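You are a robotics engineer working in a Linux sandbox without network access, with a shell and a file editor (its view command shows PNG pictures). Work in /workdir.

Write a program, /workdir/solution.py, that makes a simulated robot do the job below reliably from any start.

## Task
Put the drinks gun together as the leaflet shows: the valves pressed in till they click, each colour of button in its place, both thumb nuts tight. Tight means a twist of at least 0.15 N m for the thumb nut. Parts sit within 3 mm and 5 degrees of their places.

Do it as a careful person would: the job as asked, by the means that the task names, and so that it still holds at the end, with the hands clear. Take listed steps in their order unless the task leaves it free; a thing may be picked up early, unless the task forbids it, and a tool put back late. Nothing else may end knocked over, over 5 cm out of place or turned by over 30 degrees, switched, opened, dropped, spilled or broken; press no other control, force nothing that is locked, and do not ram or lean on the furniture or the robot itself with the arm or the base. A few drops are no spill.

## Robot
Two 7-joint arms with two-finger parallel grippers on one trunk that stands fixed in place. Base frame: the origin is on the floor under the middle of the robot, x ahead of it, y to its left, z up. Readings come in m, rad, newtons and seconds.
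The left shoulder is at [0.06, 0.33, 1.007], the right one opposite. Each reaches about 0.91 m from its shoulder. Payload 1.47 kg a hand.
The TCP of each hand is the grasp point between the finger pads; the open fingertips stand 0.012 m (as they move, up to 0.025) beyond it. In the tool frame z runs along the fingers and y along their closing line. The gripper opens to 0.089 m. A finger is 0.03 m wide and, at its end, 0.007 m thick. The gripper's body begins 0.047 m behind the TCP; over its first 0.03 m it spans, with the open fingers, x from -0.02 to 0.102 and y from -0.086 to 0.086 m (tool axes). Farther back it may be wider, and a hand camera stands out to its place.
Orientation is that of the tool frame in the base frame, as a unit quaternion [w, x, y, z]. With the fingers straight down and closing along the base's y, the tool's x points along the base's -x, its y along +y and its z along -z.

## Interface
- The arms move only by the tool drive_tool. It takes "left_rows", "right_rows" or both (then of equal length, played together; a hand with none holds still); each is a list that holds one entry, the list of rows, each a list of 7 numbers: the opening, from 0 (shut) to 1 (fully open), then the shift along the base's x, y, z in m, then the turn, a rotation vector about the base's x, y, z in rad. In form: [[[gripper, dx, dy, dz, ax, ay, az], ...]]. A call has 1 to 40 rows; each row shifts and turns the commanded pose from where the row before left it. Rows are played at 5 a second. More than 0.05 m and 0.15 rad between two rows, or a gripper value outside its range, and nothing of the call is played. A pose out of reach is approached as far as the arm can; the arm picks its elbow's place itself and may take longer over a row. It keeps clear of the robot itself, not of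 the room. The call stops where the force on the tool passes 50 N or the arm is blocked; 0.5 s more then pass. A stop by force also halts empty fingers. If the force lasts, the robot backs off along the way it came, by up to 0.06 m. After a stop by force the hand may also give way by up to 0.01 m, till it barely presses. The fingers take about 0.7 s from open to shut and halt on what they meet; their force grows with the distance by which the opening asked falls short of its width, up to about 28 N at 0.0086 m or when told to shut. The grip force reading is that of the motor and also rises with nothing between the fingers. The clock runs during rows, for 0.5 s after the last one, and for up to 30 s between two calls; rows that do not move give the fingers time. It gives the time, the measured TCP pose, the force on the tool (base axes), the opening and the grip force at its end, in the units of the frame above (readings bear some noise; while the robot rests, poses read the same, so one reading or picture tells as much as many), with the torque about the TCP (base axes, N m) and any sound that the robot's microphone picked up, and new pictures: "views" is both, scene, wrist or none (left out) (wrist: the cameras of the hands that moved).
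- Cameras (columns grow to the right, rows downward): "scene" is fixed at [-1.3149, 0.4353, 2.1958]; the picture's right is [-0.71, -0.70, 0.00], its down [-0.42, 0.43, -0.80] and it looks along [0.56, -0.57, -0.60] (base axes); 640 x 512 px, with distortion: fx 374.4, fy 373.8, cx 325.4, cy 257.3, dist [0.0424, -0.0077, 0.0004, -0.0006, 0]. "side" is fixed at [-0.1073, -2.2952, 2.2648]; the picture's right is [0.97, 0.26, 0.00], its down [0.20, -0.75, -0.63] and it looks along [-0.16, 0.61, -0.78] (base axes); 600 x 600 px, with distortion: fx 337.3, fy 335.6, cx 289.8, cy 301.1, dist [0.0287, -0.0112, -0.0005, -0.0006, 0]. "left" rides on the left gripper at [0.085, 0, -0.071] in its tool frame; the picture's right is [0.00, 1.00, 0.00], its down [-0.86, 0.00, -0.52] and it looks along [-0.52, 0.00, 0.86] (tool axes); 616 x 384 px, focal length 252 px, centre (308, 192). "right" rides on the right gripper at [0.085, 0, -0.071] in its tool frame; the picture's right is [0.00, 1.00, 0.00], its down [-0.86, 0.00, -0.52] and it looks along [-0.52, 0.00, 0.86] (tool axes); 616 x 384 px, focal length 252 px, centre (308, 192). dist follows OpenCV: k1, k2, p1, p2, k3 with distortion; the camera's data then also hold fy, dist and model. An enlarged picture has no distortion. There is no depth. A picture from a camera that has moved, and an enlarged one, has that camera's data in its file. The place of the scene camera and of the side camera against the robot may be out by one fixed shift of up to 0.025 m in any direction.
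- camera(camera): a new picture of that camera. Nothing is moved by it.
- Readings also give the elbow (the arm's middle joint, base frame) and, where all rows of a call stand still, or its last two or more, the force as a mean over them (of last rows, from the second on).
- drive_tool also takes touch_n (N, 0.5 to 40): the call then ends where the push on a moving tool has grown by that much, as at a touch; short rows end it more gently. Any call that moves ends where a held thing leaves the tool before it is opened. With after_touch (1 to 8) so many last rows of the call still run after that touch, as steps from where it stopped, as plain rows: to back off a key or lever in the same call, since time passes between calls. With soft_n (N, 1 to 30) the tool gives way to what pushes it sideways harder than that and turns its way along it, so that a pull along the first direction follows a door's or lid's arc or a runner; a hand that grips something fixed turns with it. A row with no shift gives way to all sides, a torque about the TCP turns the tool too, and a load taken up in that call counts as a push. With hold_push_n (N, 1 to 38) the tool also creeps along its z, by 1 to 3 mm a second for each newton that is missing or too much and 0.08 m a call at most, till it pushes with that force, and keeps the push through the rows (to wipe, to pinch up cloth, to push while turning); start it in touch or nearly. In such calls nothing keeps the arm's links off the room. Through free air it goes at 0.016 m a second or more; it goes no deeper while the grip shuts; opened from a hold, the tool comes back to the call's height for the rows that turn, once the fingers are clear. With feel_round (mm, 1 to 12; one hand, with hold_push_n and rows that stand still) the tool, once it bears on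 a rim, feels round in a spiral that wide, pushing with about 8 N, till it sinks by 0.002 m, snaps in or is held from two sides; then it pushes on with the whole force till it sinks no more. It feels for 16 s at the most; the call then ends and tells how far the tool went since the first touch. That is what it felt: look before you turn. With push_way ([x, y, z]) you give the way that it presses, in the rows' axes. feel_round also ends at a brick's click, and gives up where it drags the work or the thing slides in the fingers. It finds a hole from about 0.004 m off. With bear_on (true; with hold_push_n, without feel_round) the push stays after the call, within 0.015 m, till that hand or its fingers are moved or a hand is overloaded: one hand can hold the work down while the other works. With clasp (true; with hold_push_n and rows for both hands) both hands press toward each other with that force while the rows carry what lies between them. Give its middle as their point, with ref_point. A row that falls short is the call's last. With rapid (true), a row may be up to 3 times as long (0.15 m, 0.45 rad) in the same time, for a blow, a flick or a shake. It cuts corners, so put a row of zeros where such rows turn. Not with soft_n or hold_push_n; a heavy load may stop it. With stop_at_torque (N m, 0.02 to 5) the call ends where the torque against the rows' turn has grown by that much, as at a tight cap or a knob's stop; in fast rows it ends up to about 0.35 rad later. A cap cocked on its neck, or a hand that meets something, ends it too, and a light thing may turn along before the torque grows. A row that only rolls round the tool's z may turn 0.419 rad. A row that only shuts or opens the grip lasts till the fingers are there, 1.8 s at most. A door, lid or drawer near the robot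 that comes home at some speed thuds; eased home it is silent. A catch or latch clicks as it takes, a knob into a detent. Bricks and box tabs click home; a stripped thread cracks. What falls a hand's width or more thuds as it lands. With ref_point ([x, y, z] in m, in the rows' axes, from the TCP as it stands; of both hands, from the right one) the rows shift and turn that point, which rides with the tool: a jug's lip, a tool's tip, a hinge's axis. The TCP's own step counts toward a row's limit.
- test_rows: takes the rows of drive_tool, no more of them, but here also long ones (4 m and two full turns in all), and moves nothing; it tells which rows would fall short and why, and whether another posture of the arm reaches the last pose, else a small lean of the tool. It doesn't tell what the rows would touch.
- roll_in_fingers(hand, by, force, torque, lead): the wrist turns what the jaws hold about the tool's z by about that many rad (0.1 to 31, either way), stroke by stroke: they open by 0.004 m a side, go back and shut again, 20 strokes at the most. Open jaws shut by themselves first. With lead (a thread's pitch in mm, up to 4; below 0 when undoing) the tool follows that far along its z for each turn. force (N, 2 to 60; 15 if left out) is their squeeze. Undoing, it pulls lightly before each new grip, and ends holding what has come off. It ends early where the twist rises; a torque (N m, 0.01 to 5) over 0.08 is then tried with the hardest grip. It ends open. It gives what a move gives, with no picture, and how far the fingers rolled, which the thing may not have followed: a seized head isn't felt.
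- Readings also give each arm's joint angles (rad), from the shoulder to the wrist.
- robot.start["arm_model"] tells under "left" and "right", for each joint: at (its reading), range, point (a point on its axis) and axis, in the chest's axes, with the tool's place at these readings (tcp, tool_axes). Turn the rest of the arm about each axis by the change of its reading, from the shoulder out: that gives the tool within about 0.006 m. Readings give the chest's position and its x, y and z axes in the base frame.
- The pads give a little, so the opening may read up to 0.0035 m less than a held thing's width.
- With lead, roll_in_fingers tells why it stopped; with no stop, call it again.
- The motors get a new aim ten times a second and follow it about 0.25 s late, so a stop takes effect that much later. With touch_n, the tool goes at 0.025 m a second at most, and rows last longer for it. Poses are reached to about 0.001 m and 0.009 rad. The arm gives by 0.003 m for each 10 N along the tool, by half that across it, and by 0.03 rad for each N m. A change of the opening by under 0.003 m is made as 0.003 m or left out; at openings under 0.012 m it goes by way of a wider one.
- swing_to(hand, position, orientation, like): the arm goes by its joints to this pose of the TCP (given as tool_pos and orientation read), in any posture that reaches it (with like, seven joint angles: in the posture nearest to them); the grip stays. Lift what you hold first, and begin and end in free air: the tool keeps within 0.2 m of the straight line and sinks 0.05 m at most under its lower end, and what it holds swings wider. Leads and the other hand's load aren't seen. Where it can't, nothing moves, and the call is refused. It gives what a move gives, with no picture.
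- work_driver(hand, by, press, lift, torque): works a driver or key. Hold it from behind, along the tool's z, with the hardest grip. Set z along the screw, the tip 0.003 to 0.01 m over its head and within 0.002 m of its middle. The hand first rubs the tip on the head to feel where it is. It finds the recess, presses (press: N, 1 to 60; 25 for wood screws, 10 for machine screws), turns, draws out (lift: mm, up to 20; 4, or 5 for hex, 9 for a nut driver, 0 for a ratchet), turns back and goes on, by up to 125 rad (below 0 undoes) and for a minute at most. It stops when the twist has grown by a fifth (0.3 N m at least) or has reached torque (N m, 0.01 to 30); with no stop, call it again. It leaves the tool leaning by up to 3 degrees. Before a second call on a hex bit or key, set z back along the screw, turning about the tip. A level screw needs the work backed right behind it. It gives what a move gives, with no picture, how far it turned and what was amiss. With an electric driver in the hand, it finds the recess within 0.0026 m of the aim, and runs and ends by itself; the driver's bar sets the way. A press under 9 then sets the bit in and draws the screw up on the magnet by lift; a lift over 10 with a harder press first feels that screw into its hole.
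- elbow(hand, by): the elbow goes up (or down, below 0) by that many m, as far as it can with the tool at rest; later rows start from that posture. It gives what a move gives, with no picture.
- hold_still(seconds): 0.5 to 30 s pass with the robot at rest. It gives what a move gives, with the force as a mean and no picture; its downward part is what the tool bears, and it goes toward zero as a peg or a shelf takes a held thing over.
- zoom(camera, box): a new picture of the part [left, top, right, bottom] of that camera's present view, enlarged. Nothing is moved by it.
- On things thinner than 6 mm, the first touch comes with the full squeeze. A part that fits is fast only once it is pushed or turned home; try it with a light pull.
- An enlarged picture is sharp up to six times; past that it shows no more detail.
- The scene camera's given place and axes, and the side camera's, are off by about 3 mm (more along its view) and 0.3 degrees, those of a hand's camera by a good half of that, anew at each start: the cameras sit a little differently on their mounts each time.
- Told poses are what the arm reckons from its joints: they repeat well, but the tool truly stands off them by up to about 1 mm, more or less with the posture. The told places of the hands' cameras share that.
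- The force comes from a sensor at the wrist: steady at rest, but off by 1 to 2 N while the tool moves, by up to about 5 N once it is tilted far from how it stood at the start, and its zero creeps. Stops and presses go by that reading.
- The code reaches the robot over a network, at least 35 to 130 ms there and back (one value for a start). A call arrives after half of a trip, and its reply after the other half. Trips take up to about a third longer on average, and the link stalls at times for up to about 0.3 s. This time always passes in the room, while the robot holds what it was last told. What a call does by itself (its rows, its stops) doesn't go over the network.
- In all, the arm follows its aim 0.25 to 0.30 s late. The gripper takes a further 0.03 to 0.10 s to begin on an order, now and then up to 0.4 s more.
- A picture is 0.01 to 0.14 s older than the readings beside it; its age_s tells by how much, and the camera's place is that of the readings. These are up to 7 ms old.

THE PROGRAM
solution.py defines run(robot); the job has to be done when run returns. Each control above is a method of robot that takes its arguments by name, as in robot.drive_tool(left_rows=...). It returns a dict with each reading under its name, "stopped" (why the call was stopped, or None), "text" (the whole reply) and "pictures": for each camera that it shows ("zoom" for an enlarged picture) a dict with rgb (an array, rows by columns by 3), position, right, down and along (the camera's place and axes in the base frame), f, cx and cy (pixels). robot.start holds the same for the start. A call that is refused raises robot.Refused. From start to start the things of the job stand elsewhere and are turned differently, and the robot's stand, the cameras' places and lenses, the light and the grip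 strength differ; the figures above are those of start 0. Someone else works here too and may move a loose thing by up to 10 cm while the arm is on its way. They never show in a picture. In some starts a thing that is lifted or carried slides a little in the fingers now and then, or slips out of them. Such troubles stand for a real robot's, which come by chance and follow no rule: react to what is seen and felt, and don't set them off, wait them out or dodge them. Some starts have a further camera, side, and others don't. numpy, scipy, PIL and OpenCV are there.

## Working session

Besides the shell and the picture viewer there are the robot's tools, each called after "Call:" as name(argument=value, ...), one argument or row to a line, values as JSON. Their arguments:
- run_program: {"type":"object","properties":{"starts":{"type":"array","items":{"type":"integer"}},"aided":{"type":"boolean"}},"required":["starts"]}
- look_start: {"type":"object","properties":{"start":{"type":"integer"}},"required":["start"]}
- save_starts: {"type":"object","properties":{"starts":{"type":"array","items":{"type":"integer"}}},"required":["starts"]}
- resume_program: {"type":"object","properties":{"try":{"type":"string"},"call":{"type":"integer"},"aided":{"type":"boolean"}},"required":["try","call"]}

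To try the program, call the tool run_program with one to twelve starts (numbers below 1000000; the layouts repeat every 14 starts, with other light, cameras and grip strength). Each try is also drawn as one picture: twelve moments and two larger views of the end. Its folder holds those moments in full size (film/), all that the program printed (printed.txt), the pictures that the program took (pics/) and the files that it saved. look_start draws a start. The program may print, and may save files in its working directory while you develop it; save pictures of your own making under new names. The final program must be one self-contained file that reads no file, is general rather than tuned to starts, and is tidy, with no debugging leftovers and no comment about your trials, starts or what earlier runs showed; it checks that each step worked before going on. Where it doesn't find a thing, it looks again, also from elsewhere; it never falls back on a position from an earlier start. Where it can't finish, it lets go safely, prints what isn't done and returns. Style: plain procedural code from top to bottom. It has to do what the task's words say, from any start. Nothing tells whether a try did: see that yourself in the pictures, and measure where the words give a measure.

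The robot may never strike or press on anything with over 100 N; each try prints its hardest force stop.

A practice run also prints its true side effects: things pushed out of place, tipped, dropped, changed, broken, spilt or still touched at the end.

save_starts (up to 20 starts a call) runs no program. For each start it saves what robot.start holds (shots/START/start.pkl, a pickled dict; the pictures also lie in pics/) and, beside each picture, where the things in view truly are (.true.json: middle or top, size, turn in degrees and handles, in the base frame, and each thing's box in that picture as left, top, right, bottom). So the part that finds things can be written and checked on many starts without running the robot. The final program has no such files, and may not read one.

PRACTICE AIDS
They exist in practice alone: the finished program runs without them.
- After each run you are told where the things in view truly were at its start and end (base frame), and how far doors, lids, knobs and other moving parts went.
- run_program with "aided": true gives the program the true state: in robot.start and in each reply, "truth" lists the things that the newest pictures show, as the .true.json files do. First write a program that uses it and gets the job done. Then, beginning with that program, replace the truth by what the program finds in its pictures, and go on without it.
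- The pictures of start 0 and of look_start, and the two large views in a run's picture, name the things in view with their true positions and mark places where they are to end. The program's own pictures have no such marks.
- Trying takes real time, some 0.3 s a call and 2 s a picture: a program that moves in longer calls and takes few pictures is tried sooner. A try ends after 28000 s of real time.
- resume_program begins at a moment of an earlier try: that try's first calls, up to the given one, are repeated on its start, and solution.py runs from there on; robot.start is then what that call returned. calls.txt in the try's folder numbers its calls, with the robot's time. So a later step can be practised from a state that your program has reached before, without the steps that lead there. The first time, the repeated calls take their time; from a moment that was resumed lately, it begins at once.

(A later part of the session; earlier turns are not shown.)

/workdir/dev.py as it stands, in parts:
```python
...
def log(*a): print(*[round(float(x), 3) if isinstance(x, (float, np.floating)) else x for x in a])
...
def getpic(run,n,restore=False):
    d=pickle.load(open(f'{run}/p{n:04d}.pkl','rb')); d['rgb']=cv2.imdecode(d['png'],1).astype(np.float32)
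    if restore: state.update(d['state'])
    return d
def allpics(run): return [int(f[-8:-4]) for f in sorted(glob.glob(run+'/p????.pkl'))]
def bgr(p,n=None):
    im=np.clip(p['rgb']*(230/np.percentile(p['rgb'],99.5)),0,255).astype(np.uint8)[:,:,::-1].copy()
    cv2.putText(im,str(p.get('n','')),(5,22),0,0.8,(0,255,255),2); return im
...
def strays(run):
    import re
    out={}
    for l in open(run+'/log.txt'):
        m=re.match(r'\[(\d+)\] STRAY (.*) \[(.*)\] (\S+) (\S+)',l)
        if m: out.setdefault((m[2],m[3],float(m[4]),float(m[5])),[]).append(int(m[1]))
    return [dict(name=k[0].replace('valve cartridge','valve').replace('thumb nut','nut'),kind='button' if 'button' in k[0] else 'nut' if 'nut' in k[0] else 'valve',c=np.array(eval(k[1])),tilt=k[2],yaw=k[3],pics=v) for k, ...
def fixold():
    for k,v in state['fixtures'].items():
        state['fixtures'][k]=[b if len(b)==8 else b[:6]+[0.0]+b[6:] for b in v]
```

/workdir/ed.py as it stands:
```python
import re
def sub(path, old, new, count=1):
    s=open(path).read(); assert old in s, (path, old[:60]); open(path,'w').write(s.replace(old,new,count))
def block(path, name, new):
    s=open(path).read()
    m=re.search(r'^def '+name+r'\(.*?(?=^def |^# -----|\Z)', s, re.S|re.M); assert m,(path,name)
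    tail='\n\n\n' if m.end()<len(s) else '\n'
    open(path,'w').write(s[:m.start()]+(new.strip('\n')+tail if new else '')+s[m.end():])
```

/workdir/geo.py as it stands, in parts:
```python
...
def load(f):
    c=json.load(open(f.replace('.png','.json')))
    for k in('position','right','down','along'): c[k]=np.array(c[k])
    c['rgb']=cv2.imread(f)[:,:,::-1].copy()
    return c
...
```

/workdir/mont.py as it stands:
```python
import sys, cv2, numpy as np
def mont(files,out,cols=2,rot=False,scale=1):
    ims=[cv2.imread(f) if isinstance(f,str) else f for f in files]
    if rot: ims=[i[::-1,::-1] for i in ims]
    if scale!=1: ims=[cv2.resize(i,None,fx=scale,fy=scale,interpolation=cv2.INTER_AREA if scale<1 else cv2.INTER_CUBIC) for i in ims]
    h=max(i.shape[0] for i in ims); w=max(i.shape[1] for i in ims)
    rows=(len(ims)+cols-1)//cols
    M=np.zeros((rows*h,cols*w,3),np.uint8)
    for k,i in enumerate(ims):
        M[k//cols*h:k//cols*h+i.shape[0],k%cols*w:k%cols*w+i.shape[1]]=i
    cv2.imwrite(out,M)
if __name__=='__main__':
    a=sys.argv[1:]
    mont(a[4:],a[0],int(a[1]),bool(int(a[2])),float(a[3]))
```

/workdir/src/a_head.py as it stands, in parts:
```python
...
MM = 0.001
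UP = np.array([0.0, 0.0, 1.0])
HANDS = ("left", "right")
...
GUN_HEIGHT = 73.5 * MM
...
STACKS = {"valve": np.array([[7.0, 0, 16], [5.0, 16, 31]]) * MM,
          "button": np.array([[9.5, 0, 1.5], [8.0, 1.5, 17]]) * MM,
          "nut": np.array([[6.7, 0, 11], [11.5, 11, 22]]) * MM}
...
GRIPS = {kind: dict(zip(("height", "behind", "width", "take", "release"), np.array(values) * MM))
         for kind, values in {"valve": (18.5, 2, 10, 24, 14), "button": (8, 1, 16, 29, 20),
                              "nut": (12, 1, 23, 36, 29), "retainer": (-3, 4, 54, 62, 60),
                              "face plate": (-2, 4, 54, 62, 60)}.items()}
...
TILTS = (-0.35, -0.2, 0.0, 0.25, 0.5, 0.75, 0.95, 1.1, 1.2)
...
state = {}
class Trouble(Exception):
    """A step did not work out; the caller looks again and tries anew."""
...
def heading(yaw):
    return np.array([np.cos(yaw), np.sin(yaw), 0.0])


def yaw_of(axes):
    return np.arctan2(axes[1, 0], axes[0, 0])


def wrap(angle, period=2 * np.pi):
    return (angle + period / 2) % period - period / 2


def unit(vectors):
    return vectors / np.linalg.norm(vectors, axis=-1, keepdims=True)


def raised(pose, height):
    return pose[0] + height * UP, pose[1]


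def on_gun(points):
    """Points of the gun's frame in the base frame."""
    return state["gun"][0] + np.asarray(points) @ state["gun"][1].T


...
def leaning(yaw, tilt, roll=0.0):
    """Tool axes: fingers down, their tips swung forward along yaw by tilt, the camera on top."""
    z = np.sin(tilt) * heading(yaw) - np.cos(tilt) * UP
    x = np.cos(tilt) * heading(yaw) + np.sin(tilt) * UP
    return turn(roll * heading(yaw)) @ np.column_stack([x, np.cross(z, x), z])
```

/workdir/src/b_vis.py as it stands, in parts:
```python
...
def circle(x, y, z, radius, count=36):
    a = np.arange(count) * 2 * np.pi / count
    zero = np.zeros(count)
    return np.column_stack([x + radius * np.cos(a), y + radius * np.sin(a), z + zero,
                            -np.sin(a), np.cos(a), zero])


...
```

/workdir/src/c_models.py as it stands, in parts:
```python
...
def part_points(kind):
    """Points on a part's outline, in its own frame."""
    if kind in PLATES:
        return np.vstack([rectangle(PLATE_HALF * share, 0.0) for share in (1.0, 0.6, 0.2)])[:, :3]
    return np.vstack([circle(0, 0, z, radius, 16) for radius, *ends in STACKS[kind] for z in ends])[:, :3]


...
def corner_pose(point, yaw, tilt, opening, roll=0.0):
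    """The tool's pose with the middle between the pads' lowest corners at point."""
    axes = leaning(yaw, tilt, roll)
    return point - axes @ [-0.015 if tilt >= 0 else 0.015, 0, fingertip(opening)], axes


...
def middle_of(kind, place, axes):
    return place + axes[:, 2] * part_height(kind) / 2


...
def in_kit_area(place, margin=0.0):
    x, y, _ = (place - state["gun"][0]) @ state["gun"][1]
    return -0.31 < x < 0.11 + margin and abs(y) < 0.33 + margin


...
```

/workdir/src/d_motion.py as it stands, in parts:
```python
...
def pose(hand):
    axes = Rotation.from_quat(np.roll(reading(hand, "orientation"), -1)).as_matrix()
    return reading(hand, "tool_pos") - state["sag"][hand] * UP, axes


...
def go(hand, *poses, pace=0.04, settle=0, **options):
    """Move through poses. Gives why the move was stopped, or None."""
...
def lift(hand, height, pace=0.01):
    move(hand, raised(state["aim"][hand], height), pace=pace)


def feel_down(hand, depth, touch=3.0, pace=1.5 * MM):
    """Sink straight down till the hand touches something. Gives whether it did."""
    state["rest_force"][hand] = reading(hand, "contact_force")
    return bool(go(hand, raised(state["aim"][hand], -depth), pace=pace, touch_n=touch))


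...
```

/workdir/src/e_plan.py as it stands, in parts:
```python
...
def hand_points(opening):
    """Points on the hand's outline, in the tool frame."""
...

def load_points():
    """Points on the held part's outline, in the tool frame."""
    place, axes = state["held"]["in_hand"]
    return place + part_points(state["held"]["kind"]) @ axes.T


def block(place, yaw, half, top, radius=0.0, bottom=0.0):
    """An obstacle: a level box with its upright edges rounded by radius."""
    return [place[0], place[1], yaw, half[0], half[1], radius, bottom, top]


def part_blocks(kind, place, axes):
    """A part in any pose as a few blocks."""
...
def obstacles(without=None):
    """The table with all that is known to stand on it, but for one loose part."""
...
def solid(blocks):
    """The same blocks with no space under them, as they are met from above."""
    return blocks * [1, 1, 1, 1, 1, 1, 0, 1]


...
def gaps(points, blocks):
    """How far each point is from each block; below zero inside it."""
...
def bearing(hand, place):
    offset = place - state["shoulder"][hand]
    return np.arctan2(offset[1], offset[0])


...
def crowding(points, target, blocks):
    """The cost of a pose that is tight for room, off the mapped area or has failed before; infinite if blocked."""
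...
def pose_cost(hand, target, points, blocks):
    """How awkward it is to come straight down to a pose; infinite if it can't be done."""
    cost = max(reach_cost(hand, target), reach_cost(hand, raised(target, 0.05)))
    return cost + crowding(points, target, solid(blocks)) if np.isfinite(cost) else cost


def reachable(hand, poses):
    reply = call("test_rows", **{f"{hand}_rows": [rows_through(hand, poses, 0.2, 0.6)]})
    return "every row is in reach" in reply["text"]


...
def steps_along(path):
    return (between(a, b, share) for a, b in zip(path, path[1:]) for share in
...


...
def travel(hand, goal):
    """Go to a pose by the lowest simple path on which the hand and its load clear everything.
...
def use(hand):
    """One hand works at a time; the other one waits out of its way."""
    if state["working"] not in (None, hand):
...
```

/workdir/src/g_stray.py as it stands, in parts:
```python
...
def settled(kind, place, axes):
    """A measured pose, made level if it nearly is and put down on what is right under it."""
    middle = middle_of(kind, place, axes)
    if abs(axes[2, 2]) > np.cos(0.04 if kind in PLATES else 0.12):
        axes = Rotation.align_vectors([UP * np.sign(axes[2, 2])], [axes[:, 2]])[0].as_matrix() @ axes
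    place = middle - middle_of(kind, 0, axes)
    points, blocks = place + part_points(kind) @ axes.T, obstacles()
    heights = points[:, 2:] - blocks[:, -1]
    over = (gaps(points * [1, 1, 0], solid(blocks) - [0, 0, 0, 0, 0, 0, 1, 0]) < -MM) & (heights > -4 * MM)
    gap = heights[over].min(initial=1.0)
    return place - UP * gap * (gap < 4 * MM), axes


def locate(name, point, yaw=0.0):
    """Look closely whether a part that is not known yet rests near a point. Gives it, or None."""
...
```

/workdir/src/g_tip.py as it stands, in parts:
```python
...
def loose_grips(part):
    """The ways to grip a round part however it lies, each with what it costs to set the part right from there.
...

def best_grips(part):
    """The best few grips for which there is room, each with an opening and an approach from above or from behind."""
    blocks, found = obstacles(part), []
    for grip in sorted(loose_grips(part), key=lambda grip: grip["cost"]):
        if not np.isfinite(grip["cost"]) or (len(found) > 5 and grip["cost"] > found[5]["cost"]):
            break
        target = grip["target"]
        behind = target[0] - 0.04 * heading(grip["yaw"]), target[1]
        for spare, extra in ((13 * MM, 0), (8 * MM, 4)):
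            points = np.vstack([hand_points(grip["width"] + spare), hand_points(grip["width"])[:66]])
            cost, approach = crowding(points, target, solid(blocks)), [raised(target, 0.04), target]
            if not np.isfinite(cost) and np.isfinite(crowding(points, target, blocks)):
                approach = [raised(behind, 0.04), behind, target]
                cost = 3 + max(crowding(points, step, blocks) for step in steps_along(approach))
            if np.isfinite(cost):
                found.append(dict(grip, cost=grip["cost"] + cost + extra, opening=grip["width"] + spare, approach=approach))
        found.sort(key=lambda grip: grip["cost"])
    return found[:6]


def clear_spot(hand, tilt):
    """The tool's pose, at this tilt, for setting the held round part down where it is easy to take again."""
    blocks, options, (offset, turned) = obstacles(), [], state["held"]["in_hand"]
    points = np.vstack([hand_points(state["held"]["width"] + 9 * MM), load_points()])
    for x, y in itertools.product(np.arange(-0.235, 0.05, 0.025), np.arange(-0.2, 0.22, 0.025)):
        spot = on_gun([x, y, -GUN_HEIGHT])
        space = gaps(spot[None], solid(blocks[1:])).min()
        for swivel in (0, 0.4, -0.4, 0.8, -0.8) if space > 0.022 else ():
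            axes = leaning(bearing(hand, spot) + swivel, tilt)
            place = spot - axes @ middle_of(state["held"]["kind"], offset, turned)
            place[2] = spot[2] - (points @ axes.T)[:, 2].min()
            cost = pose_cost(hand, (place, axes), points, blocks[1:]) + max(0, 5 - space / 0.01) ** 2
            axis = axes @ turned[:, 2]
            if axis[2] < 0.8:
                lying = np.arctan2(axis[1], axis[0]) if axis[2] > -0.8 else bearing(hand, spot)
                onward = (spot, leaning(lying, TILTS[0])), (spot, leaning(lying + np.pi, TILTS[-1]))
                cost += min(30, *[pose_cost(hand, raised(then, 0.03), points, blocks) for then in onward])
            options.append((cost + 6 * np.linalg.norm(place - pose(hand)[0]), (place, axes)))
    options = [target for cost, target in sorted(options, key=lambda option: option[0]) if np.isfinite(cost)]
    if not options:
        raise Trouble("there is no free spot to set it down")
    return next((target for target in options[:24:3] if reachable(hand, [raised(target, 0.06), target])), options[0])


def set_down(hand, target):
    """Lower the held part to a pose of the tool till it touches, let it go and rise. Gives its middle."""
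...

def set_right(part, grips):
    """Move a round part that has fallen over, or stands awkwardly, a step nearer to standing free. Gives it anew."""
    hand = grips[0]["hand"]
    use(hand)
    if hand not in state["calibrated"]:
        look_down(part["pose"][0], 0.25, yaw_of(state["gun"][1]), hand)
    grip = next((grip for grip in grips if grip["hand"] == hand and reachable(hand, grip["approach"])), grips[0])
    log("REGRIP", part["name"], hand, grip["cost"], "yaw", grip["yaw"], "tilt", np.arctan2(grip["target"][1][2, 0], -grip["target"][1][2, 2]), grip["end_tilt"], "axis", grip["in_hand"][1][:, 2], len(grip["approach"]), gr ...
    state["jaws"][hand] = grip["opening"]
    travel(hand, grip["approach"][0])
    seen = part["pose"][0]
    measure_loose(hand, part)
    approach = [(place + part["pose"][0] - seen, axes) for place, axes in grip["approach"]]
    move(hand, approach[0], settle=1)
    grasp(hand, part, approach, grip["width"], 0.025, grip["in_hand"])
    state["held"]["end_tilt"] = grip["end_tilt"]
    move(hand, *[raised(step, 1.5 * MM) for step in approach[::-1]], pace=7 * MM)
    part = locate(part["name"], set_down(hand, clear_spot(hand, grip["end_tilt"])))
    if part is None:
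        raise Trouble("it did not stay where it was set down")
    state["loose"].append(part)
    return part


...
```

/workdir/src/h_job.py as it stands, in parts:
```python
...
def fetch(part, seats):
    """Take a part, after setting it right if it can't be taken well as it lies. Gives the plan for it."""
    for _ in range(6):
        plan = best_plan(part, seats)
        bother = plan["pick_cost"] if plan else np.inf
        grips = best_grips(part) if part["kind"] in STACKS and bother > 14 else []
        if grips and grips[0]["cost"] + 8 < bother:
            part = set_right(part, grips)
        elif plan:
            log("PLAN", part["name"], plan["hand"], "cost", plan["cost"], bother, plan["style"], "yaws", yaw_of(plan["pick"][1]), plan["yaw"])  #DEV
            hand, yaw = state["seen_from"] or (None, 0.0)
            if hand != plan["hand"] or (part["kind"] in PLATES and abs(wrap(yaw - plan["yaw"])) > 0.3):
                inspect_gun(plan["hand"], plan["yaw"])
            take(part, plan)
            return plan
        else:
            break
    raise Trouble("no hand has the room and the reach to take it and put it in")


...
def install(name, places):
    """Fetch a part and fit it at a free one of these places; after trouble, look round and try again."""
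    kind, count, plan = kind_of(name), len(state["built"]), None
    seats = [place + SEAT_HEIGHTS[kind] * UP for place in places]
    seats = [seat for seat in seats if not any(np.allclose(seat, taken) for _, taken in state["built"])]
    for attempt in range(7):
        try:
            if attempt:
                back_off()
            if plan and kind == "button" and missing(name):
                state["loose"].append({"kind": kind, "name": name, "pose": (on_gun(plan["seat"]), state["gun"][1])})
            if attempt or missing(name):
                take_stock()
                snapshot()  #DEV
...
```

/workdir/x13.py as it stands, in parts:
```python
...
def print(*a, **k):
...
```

View /workdir/pics/m.png

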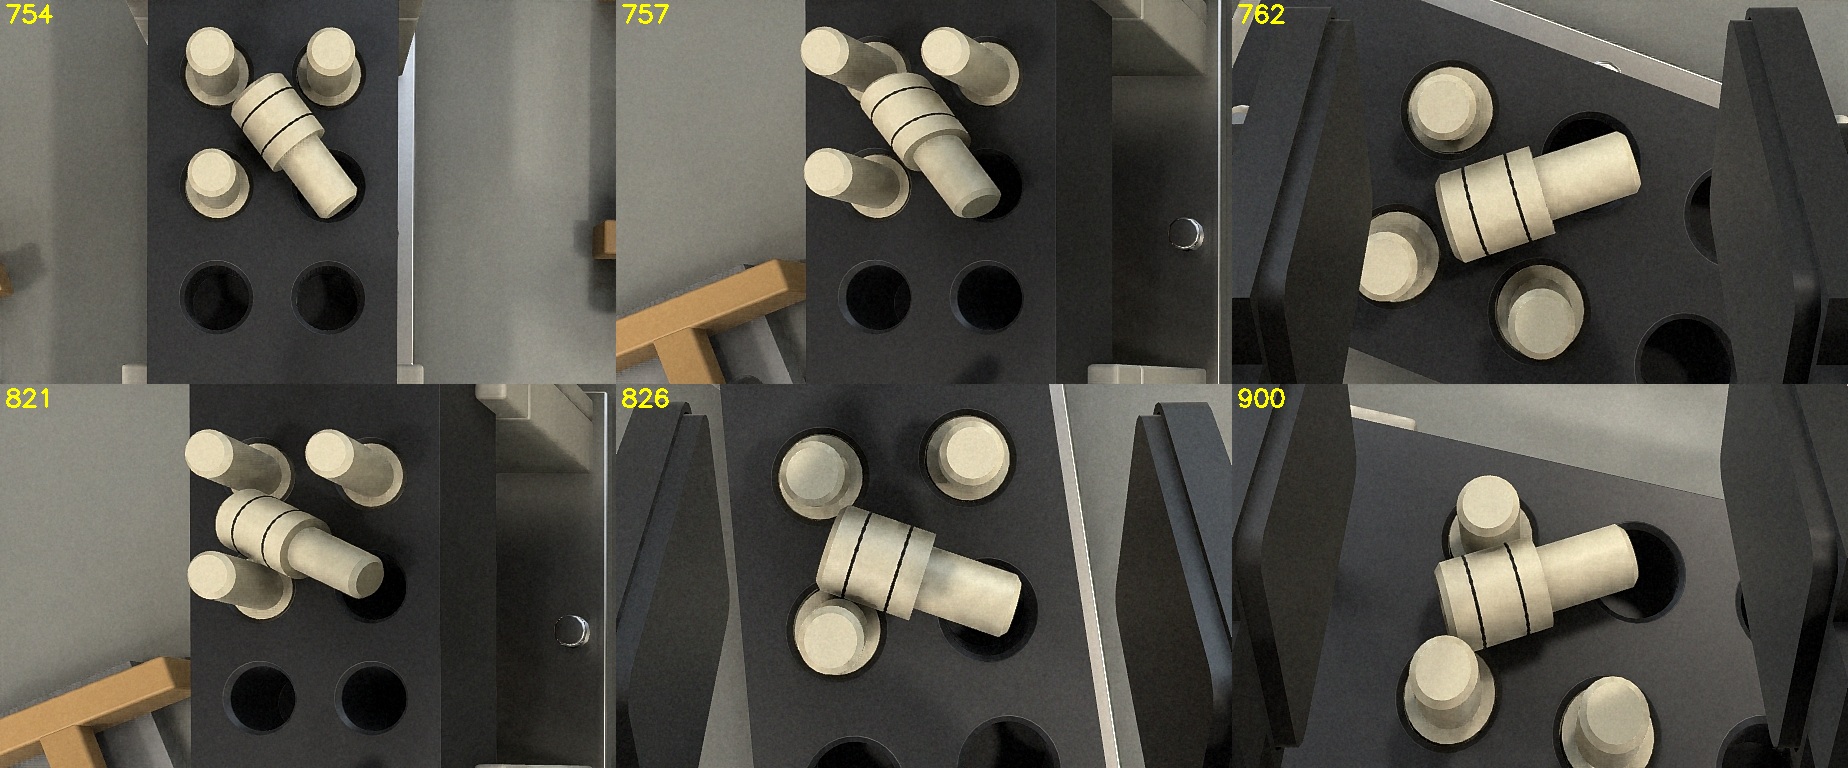

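```bash
cd /workdir; nproc; python3 - <<'E'
from ed import *
sub('src/g_stray.py','''    gap = heights[over].min(initial=1.0)''','''    gap = heights[over & (blocks[:, -1] < middle[2])].min(initial=1.0)''')
block('src/g_tip.py','best_grips','''
def best_grips(part):
    """The best few grips for which there is room, each with an opening and an approach from above or from behind."""
    blocks, found = obstacles(part), []
    for grip in sorted(loose_grips(part), key=lambda grip: grip["cost"]):
        if not np.isfinite(grip["cost"]) or (len(found) > 5 and grip["cost"] > found[5]["cost"]):
            break
        target = grip["target"]
        behind = target[0] - 0.04 * heading(grip["yaw"]), target[1]
        between_pads = np.vstack([pad_points(share * grip["width"]) for share in (0.0, 0.5, 1.0)])
        for spare, extra in ((13 * MM, 0), (8 * MM, 4)):
            points = np.vstack([hand_points(grip["width"] + spare), between_pads])
            cost, approach = crowding(points, target, solid(blocks)), [raised(target, 0.04), target]
            if not np.isfinite(cost) and np.isfinite(crowding(points, target, blocks)):
                approach = [raised(behind, 0.04), behind, target]
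                cost = 3 + max(crowding(points, step, blocks) for step in steps_along(approach))
            if np.isfinite(cost):
                cost += grip["cost"] + extra
                found.append(dict(grip, cost=cost, opening=grip["width"] + spare, approach=approach))
        found.sort(key=lambda grip: grip["cost"])
    return found[:6]


def ways_out(outline, blocks):
    """Level shifts, the best first and each with its cost, that give a part more room and keep it on its support."""
    foot, found = outline[:, 2].min(), []
    walls = blocks[blocks[:, -1] > foot + 2.5 * MM]
    for angle, length in itertools.product(np.radians(np.arange(0, 360, 15)), (0.012, 0.02, 0.03, 0.045, 0.06, 0.08)):
        shift = length * heading(angle)
        space = gaps(outline + np.linspace(0, shift, 12)[:, None], walls).min(axis=(1, 2)).clip(None, 0.02)
        under = np.append(outline.mean(axis=0)[:2], foot - 13 * MM) + shift
        if (space.min() > min(space[0], 0) - 1.5 * MM and space[-1] > space[0] + 3 * MM
                and gaps(under, solid(blocks)).min() < -8 * MM and in_kit_area(under, -0.07)):
            found.append((20 + 400 * (0.02 - space[-1]) + 50 * length, shift))
    return sorted(found, key=lambda way: way[0])


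def sweeps(part):
    """The ways for the shut fingertips to push a hemmed-in part out from behind, or to draw it out by its top."""
    (place, axes), blocks, points = part["pose"], obstacles(part), hand_points(0.0)
    outline = place + part_points(part["kind"]) @ axes.T
    foot, top = outline[:, 2].min(), outline[:, 2].max()
    crown = np.append(outline[outline[:, 2] > top - 1.2 * MM, :2].mean(axis=0), top)
    for (cost, shift), quarter, tilt in itertools.product(ways_out(outline, blocks)[:30], range(4), (0, 0.3, 0.6)):
        way = unit(shift)
        tool = leaning(np.arctan2(way[1], way[0]) + quarter * np.pi / 2, tilt)
        placed = points @ tool.T
        tip = placed[placed[:, 2] < placed[:, 2].min() + 0.1 * MM].mean(axis=0)
        beside = np.append(outline.mean(axis=0)[:2], foot + 3.5 * MM) - tip
        overlap = ((beside + placed)[beside[2] + placed[:, 2] < top] @ way).max() - (outline @ way).min()
        starts = [(beside - (overlap + 3 * MM) * way, shift + 3 * MM * way, 0.0)]
        if abs(axes[2, 2]) > 0.9 or abs(axes[:, 2] @ way) > 0.75:
            starts.append((crown - tip, shift, 3 * MM))
        for (start, stroke, press), hand in itertools.product(starts, HANDS):
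            awkward = max(pose_cost(hand, (start + share * stroke, tool), points, blocks) for share in (0, 0.5, 1))
            yield {"cost": cost + awkward + 3 * tilt + 3 * (hand != state["working"]), "hand": hand,
                   "start": (start, tool), "stroke": stroke, "press": press}
''')
sub('src/e_plan.py','''def load_points():''','''def pad_points(opening):
    """Points on the edges of the two pads, in the tool frame."""
    points = hand_points(opening)
    return points[(np.abs(points[:, 1]) < opening / 2 + 0.1 * MM) & (points[:, 2] > -0.01)]


def load_points():''')
block('src/g_tip.py','clear_spot','''
def next_grip_cost(hand, spot, axis, blocks):
    """How awkward it will be to stand up a part that lies at a spot, which takes a nearly level hand at its top end."""
    yaw, opening = np.arctan2(-axis[1], -axis[0]), GRIPS[state["held"]["kind"]]["take"]
    cost = pose_cost(hand, corner_pose(spot + 4 * MM * UP, yaw, TILTS[-1], opening), hand_points(opening), blocks)
    return min(cost, 20 + 8 * abs(wrap(yaw - bearing(hand, spot))))


def clear_spot(hand, tilt):
    """The tool's pose, at this tilt, for setting the held round part down where it is easy to take again."""
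    blocks, options, (offset, turned) = obstacles(), [], state["held"]["in_hand"]
    points = np.vstack([hand_points(state["held"]["width"] + 9 * MM), load_points()])
    for x, y in itertools.product(np.arange(-0.235, 0.05, 0.025), np.arange(-0.2, 0.22, 0.025)):
        spot = on_gun([x, y, -GUN_HEIGHT])
        space = gaps(spot[None], solid(blocks[1:])).min()
        for swivel in (0, 0.4, -0.4, 0.8, -0.8, 1.3, -1.3, 1.8, -1.8, 2.3, -2.3) if space > 0.022 else ():
            axes = leaning(bearing(hand, spot) + swivel, tilt)
            place = spot - axes @ middle_of(state["held"]["kind"], offset, turned)
            place[2] = spot[2] - (points @ axes.T)[:, 2].min()
            cost = pose_cost(hand, (place, axes), points, blocks[1:]) + max(0, 5 - space / 0.01) ** 2
            axis = axes @ turned[:, 2]
            if np.isfinite(cost):
                cost += next_grip_cost(hand, spot, axis, blocks) if abs(axis[2]) < 0.8 else 0
                options.append((cost + 6 * np.linalg.norm(place - pose(hand)[0]), (place, axes)))
    options = [target for _, target in sorted(options, key=lambda option: option[0])]
    if not options:
        raise Trouble("there is no free spot to set it down")
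    return next((target for target in options[:40:4] if reachable(hand, [raised(target, 0.06), target])), options[0])
''')
sub('src/g_tip.py','''def set_right(part, grips):''','''def find_again(part, point):
    """Measure a part that has just been put at a point, and count it among the loose ones. Gives it anew."""
    state["loose"] = [other for other in state["loose"] if other is not part]
    part = locate(part["name"], point)
    if part is None:
        raise Trouble("it did not stay where it was put")
    state["loose"].append(part)
    return part


def sweep_out(part, sweep):
    """Move a part along its support with the shut fingertips. Gives it anew."""
    hand, start = sweep["hand"], sweep["start"]
    log("SWEEP", part["name"], hand, sweep["cost"], sweep["stroke"] / MM, sweep["press"], "yaw", yaw_of(start[1]), start[1][2, 0])  #DEV
    use(hand)
    state["jaws"][hand] = 0.0
    state["mishaps"].append(start)
    travel(hand, raised(start, 0.04))
    if not go(hand, raised(start, 4 * MM), pace=5 * MM, touch_n=4):
        feel_down(hand, 4 * MM + sweep["press"], touch=2.0)
        go(hand, (state["aim"][hand][0] + sweep["stroke"], start[1]), pace=4 * MM, touch_n=7)
    swept = (pose(hand)[0] - start[0]) * [1, 1, 0]
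    lift(hand, 0.045)
    return find_again(part, middle_of(part["kind"], *part["pose"]) + swept)


def set_right(part, grips):''')
sub('src/g_tip.py','''    part = locate(part["name"], set_down(hand, clear_spot(hand, grip["end_tilt"])))
    if part is None:
        raise Trouble("it did not stay where it was set down")
    state["loose"].append(part)
    return part
''','''    return find_again(part, set_down(hand, clear_spot(hand, grip["end_tilt"])))
''')
sub('src/h_job.py','''        grips = best_grips(part) if part["kind"] in STACKS and bother > 14 else []
        if grips and grips[0]["cost"] + 8 < bother:
            part = set_right(part, grips)
''','''        grips = best_grips(part) if part["kind"] in STACKS and bother > 14 else []
        least = min([bother - 8] + [grip["cost"] for grip in grips])
        sweep = min(sweeps(part), key=lambda sweep: sweep["cost"], default=None) if least > 22 else None
        if sweep and sweep["cost"] < least:
            part = sweep_out(part, sweep)
        elif grips and grips[0]["cost"] + 8 < bother:
            part = set_right(part, grips)
''')
sub('src/h_job.py','''    for _ in range(6):
        plan = best_plan''','''    for _ in range(8):
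        plan = best_plan''')
sub('src/h_job.py','for attempt in range(7)','for attempt in range(9)')
E
cat t17.py; python3 - <<'E'
import pickle
h=pickle.load(open('/workdir/data/hard.pkl','rb')); print(type(h),len(h)); print(type(h[0]), len(h[0]))
E
```

```text
2
from dev import *
import sys,time
F={}
for k in (14,19): F.update(pickle.load(open(f'data/strayfit{k}.pkl','rb')))
CASES=[]
ims=[]
for s in (15,19,20,27):
    run=f'runs/022_start{s}'
    for t in strays(run):
        p=getpic(run,t['pics'][0],True); fixold(); k=t['kind']
        gp=np.round((t['c']-state['gun'][0])@state['gun'][1]*1000)
        if not any(np.abs(gp[:2]-q).max()<2 for q in ([-22,-19],[-31,-92],[-75,-5],[-113,-13],[33,61],[-39,67])): continue
        if (s,t['pics'][0]) in F and F[s,t['pics'][0]][3]>0.38: _,pl,ax,_=F[s,t['pics'][0]]
        else:
            ax=tipped(np.radians(t['yaw']+90),np.radians(t['tilt'])); pl=t['c']-middle_of(k,0,ax)+UP*MM*(k=='valve')
        pl,ax=settled(k,pl,ax)
        part=dict(kind=k,name=t['name'],pose=(pl,ax)); state['loose'].append(part)
        CASES.append((s,gp,pickle.loads(pickle.dumps({k:v for k,v in state.items()}))))
        im=np.full((520,520,3),255,np.uint8)
        B=obstacles()[1:]
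        xs,ys=np.meshgrid(np.linspace(0.13,-0.26,520),np.linspace(0.195,-0.195,520),indexing='ij')
        P=on_gun(np.dstack([xs,ys,0*xs]))
        for b in sorted(B,key=lambda b:b[-1]):
            P[...,2]=(b[-1]+max(b[-2],0.7))/2
            m=gaps(P,b[None])[...,0]<0
            im[m]=int(230-(b[-1]-0.73)*1800)
        for b in part_blocks(k,pl,ax):
            b=np.array(b); P[...,2]=(b[-1]+b[-2])/2; im[gaps(P,b[None])[...,0]<0]=(0,0,255)
        cv2.putText(im,f'{s} {gp}',(5,20),0,0.6,(255,0,0),2); ims.append(im)
pickle.dump(CASES,open('data/hard.pkl','wb'))
mont(ims,'pics/m.png',3,False,0.8)
<class 'list'> 6
<class 'tuple'> 3
```

```bash
cd /workdir; python3 - <<'E'
from ed import *
sub('src/g_tip.py','''        if (space.min() > min(space[0], 0) - 1.5 * MM and space[-1] > space[0] + 3 * MM
                and gaps(under, solid(blocks)).min() < -8 * MM and in_kit_area(under, -0.07)):
''','''        x, y, _ = (under - state["gun"][0]) @ state["gun"][1]
        supported = gaps(under, solid(blocks)).min() < -8 * MM and -0.24 < x < 0.1 and abs(y) < 0.24
        if supported and space.min() > min(space[0], 0) - 1.5 * MM and space[-1] > space[0] + 3 * MM:
''')
E
cat > t20.py <<'E'
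from dev import *
import time
cases=[(f'{s}{gp}',st) for s,gp,st in pickle.load(open('data/hard.pkl','rb'))]
for s,n in ((2,202),(2,762),(2,826),(12,204),(12,389),(10,86),(3,84),(8,228),(3,312)):
    r=f'runs/027_start{s}'; n=min(allpics(r),key=lambda m:abs(m-n))
    cases.append((f'{s}@{n}',getpic(r,n)['state']))
ims=[]
for label,st in cases:
    state.update(st); state.setdefault('sag',{}); state['mishaps']=[]; state['held']=None
    ps=[p for p in state['loose'] if 'sure' in p and p['kind']=='valve']
    part=ps[-1] if '@' in label else state['loose'][-1]
    k=part['kind']; others=[p for p in state['loose'] if p is not part]
    state['loose']=others; part['pose']=settled(k,*part['pose']); state['loose']=others+[part]
    t=time.time(); g=best_grips(part); t1=time.time(); sw=min(sweeps(part),key=lambda s:s['cost'],default=None); t2=time.time()
    print(label,k,'grip',g and (round(g[0]['cost'],1),round(g[0]['width']*1e3)),'sweep',sw and (round(sw['cost'],1),sw['stroke']@state['gun'][1]*1e3,sw['press'],round(sw['start'][1][2,0],2)),round(t1-t,1),round(t2-t1,1))
    im=np.full((520,520,3),255,np.uint8)
    mid=(middle_of(k,*part['pose'])-state['gun'][0])@state['gun'][1]
    xs,ys=np.meshgrid(np.linspace(0.1,-0.1,520)+mid[0],np.linspace(0.1,-0.1,520)+mid[1],indexing='ij')
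    P=on_gun(np.dstack([xs,ys,0*xs]))
    for b in sorted(obstacles(part)[1:],key=lambda b:b[-1]):
        P[...,2]=(b[-1]+max(b[-2],0.7))/2
        im[gaps(P,b[None])[...,0]<0]=int(230-(b[-1]-0.73)*1800)
    for b in part_blocks(k,*part['pose']):
        b=np.array(b); P[...,2]=(b[-1]+b[-2])/2; im[gaps(P,b[None])[...,0]<0]=(0,0,255)
    def dots(pts,col):
        for q in (pts-state['gun'][0])@state['gun'][1]:
            cv2.circle(im,(int(260-(q[1]-mid[1])*2600),int(260-(q[0]-mid[0])*2600)),2,col,-1)
    if sw:
        pts=hand_points(0)[:66]@sw['start'][1].T+sw['start'][0]; dots(pts,(0,160,0)); dots(pts+sw['stroke'],(0,255,0))
    if g: dots(hand_points(g[0]['opening'])[:66]@g[0]['target'][1].T+g[0]['target'][0],(255,0,0))
    cv2.putText(im,f"{label} g{g[0]['cost'] if g else -1:.0f} s{sw['cost'] if sw else -1:.0f}",(5,20),0,0.6,(255,0,255),2); ims.append(im)
mont(ims,'pics/m.png',5,False,0.7)
E
python3 t20.py
```

```text
15[-22. -19. -62.] valve grip [] sweep None 2.9 0.1
19[-31. -92. -66.] button grip [] sweep (np.float64(28.1), array([ 5.11, 19.34,  0.  ]), 0.003, np.float64(0.3)) 16.7 1.0
19[-39.  67. -68.] valve grip (np.float64(54.1), 32) sweep (np.float64(29.9), array([-60.  ,  -0.21,   0.  ]), 0.003, np.float64(0.56)) 8.5 0.2
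20[-75.  -5. -63.] valve grip [] sweep (np.float64(inf), array([-22.22,   5.93,   0.  ]), 0.0, np.float64(0.0)) 7.8 0.9
20[-113.  -13.  -63.] valve grip [] sweep (np.float64(inf), array([ 7.48, 13.  ,  0.  ]), 0.0, np.float64(0.0)) 10.3 0.7
27[ 33.  61. -68.] valve grip [] sweep None 8.9 0.1
2@202 valve grip [] sweep (np.float64(inf), array([33.  ,  0.01,  0.  ]), 0.0, np.float64(0.0)) 8.2 0.2
2@762 valve grip (np.float64(15.0), 10) sweep (np.float64(27.6), array([-17.34,  -9.96,   0.  ]), 0.003, np.float64(0.56)) 1.7 0.1
2@826 valve grip (np.float64(20.3), 10) sweep (np.float64(inf), array([-41.51,  24.09,   0.  ]), 0.0, np.float64(0.0)) 4.1 0.1
12@204 valve grip (np.float64(23.4), 31) sweep (np.float64(27.0), array([-57.94,  15.57,   0.  ]), 0.003, np.float64(0.0)) 8.3 0.6
12@389 valve grip [] sweep (np.float64(24.8), array([-42.62, -42.23,   0.  ]), 0.003, np.float64(0.56)) 8.7 2.1
10@86 valve grip (np.float64(47.8), 32) sweep (np.float64(38.1), array([12.,  0.,  0.]), 0.003, np.float64(0.56)) 3.1 0.6
3@84 valve grip (np.float64(14.2), 14) sweep (np.float64(23.8), array([-0.02, 30.  ,  0.  ]), 0.003, np.float64(0.0)) 1.8 1.5
8@228 valve grip (np.float64(17.6), 14) sweep (np.float64(22.8), array([-17.38,   9.89,   0.  ]), 0.003, np.float64(0.3)) 1.2 0.3
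3@312 valve grip (np.float64(20.4), 10) sweep (np.float64(24.1), array([-31.86,   8.62,   0.  ]), 0.0, np.float64(0.56)) 1.1 0.1
```

View /workdir/pics/m.png

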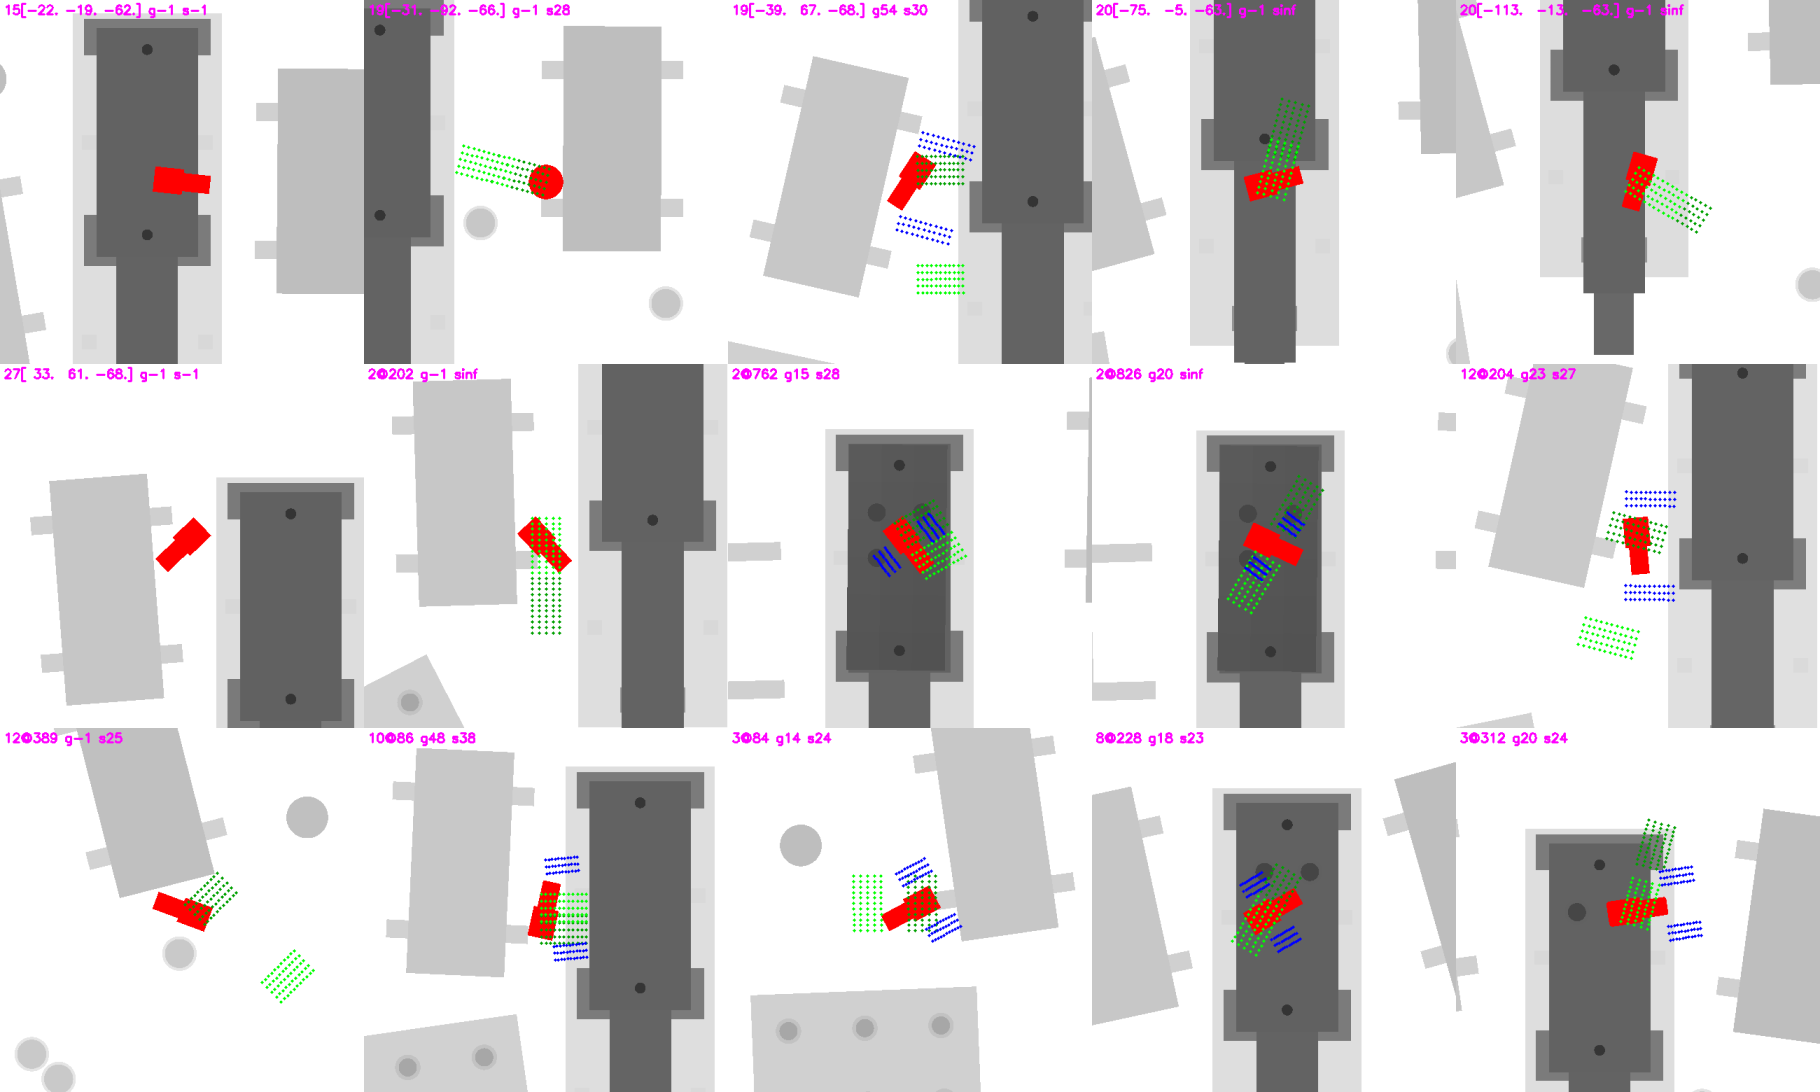

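```bash
cd /workdir; cat > t21.py <<'E'
from dev import *
ims=[]
r='runs/027_start13'
for n in (268,271,244,247):
    p=getpic(r,n,True); p['n']=n
    ims.append(bgr(p))
for s in (15,20):
    run=f'runs/022_start{s}'
    for t in strays(run):
        p=getpic(run,t['pics'][0],True); fixold()
        gp=np.round((t['c']-state['gun'][0])@state['gun'][1]*1000)
        if any(np.abs(gp[:2]-q).max()<2 for q in ([-22,-19],[-75,-5],[-113,-13])):
            print(s,t,gp)
            for n in t['pics'][:2]:
                p=getpic(run,n); ims.append(bgr(p))
mont(ims,'pics/m.png',4,False,0.75)
E
python3 t21.py; sed -n 1,60p t15.py
```

```text
15 {'name': 'valve', 'kind': 'valve', 'c': array([ 0.73, -0.  ,  0.74]), 'tilt': 90.0, 'yaw': 174.0, 'pics': [175, 178]} [-22. -19. -62.]
20 {'name': 'valve', 'kind': 'valve', 'c': array([0.68, 0.01, 0.74]), 'tilt': 90.0, 'yaw': -165.0, 'pics': [178, 181]} [-75.  -5. -63.]
20 {'name': 'valve', 'kind': 'valve', 'c': array([0.64, 0.  , 0.74]), 'tilt': 90.0, 'yaw': 74.0, 'pics': [184, 187]} [-113.  -13.  -63.]
from dev import *
import sys,time
F={}
for k in (14,19): F.update(pickle.load(open(f'data/strayfit{k}.pkl','rb')))
for s in map(int,sys.argv[1:]):
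    run=f'runs/022_start{s}'
    for t in strays(run):
        p=getpic(run,t['pics'][0],True); fixold(); k=t['kind']
        if (s,t['pics'][0]) in F and F[s,t['pics'][0]][3]>0.38: _,pl,ax,_=F[s,t['pics'][0]]
        else:
            ax=tipped(np.radians(t['yaw']+90),np.radians(t['tilt'])); pl=t['c']-middle_of(k,0,ax)+UP*MM*(k=='valve')
        p0=pl; pl,ax=settled(k,pl,ax)
        part=dict(kind=k,name=t['name'],pose=(pl,ax)); state['loose'].append(part); t0=time.time()
        g=best_grips(part)
        gp=(t['c']-state['gun'][0])@state['gun'][1]*1000
        o='NONE'
        if g:
            g=g[0]; tl=np.arctan2(g['target'][1][2,0],-g['target'][1][2,2])
            o=f"{g['hand'][0]} c{g['cost']:.1f} yaw{wrap(g['yaw']):.1f} t{tl:.2f}>{g['end_tilt']:.2f} w{g['width']*1e3:.0f}/{g['opening']*1e3:.0f} n{len(g['approach'])} ay{g['in_hand'][1][1,2]:.0f}"
        print(s,t['name'][:5],np.round(gp),int(t['tilt']),f"dz{(pl-p0)[2]*1e3:.1f}",o,f'{time.time()-t0:.0f}s',flush=True)
```

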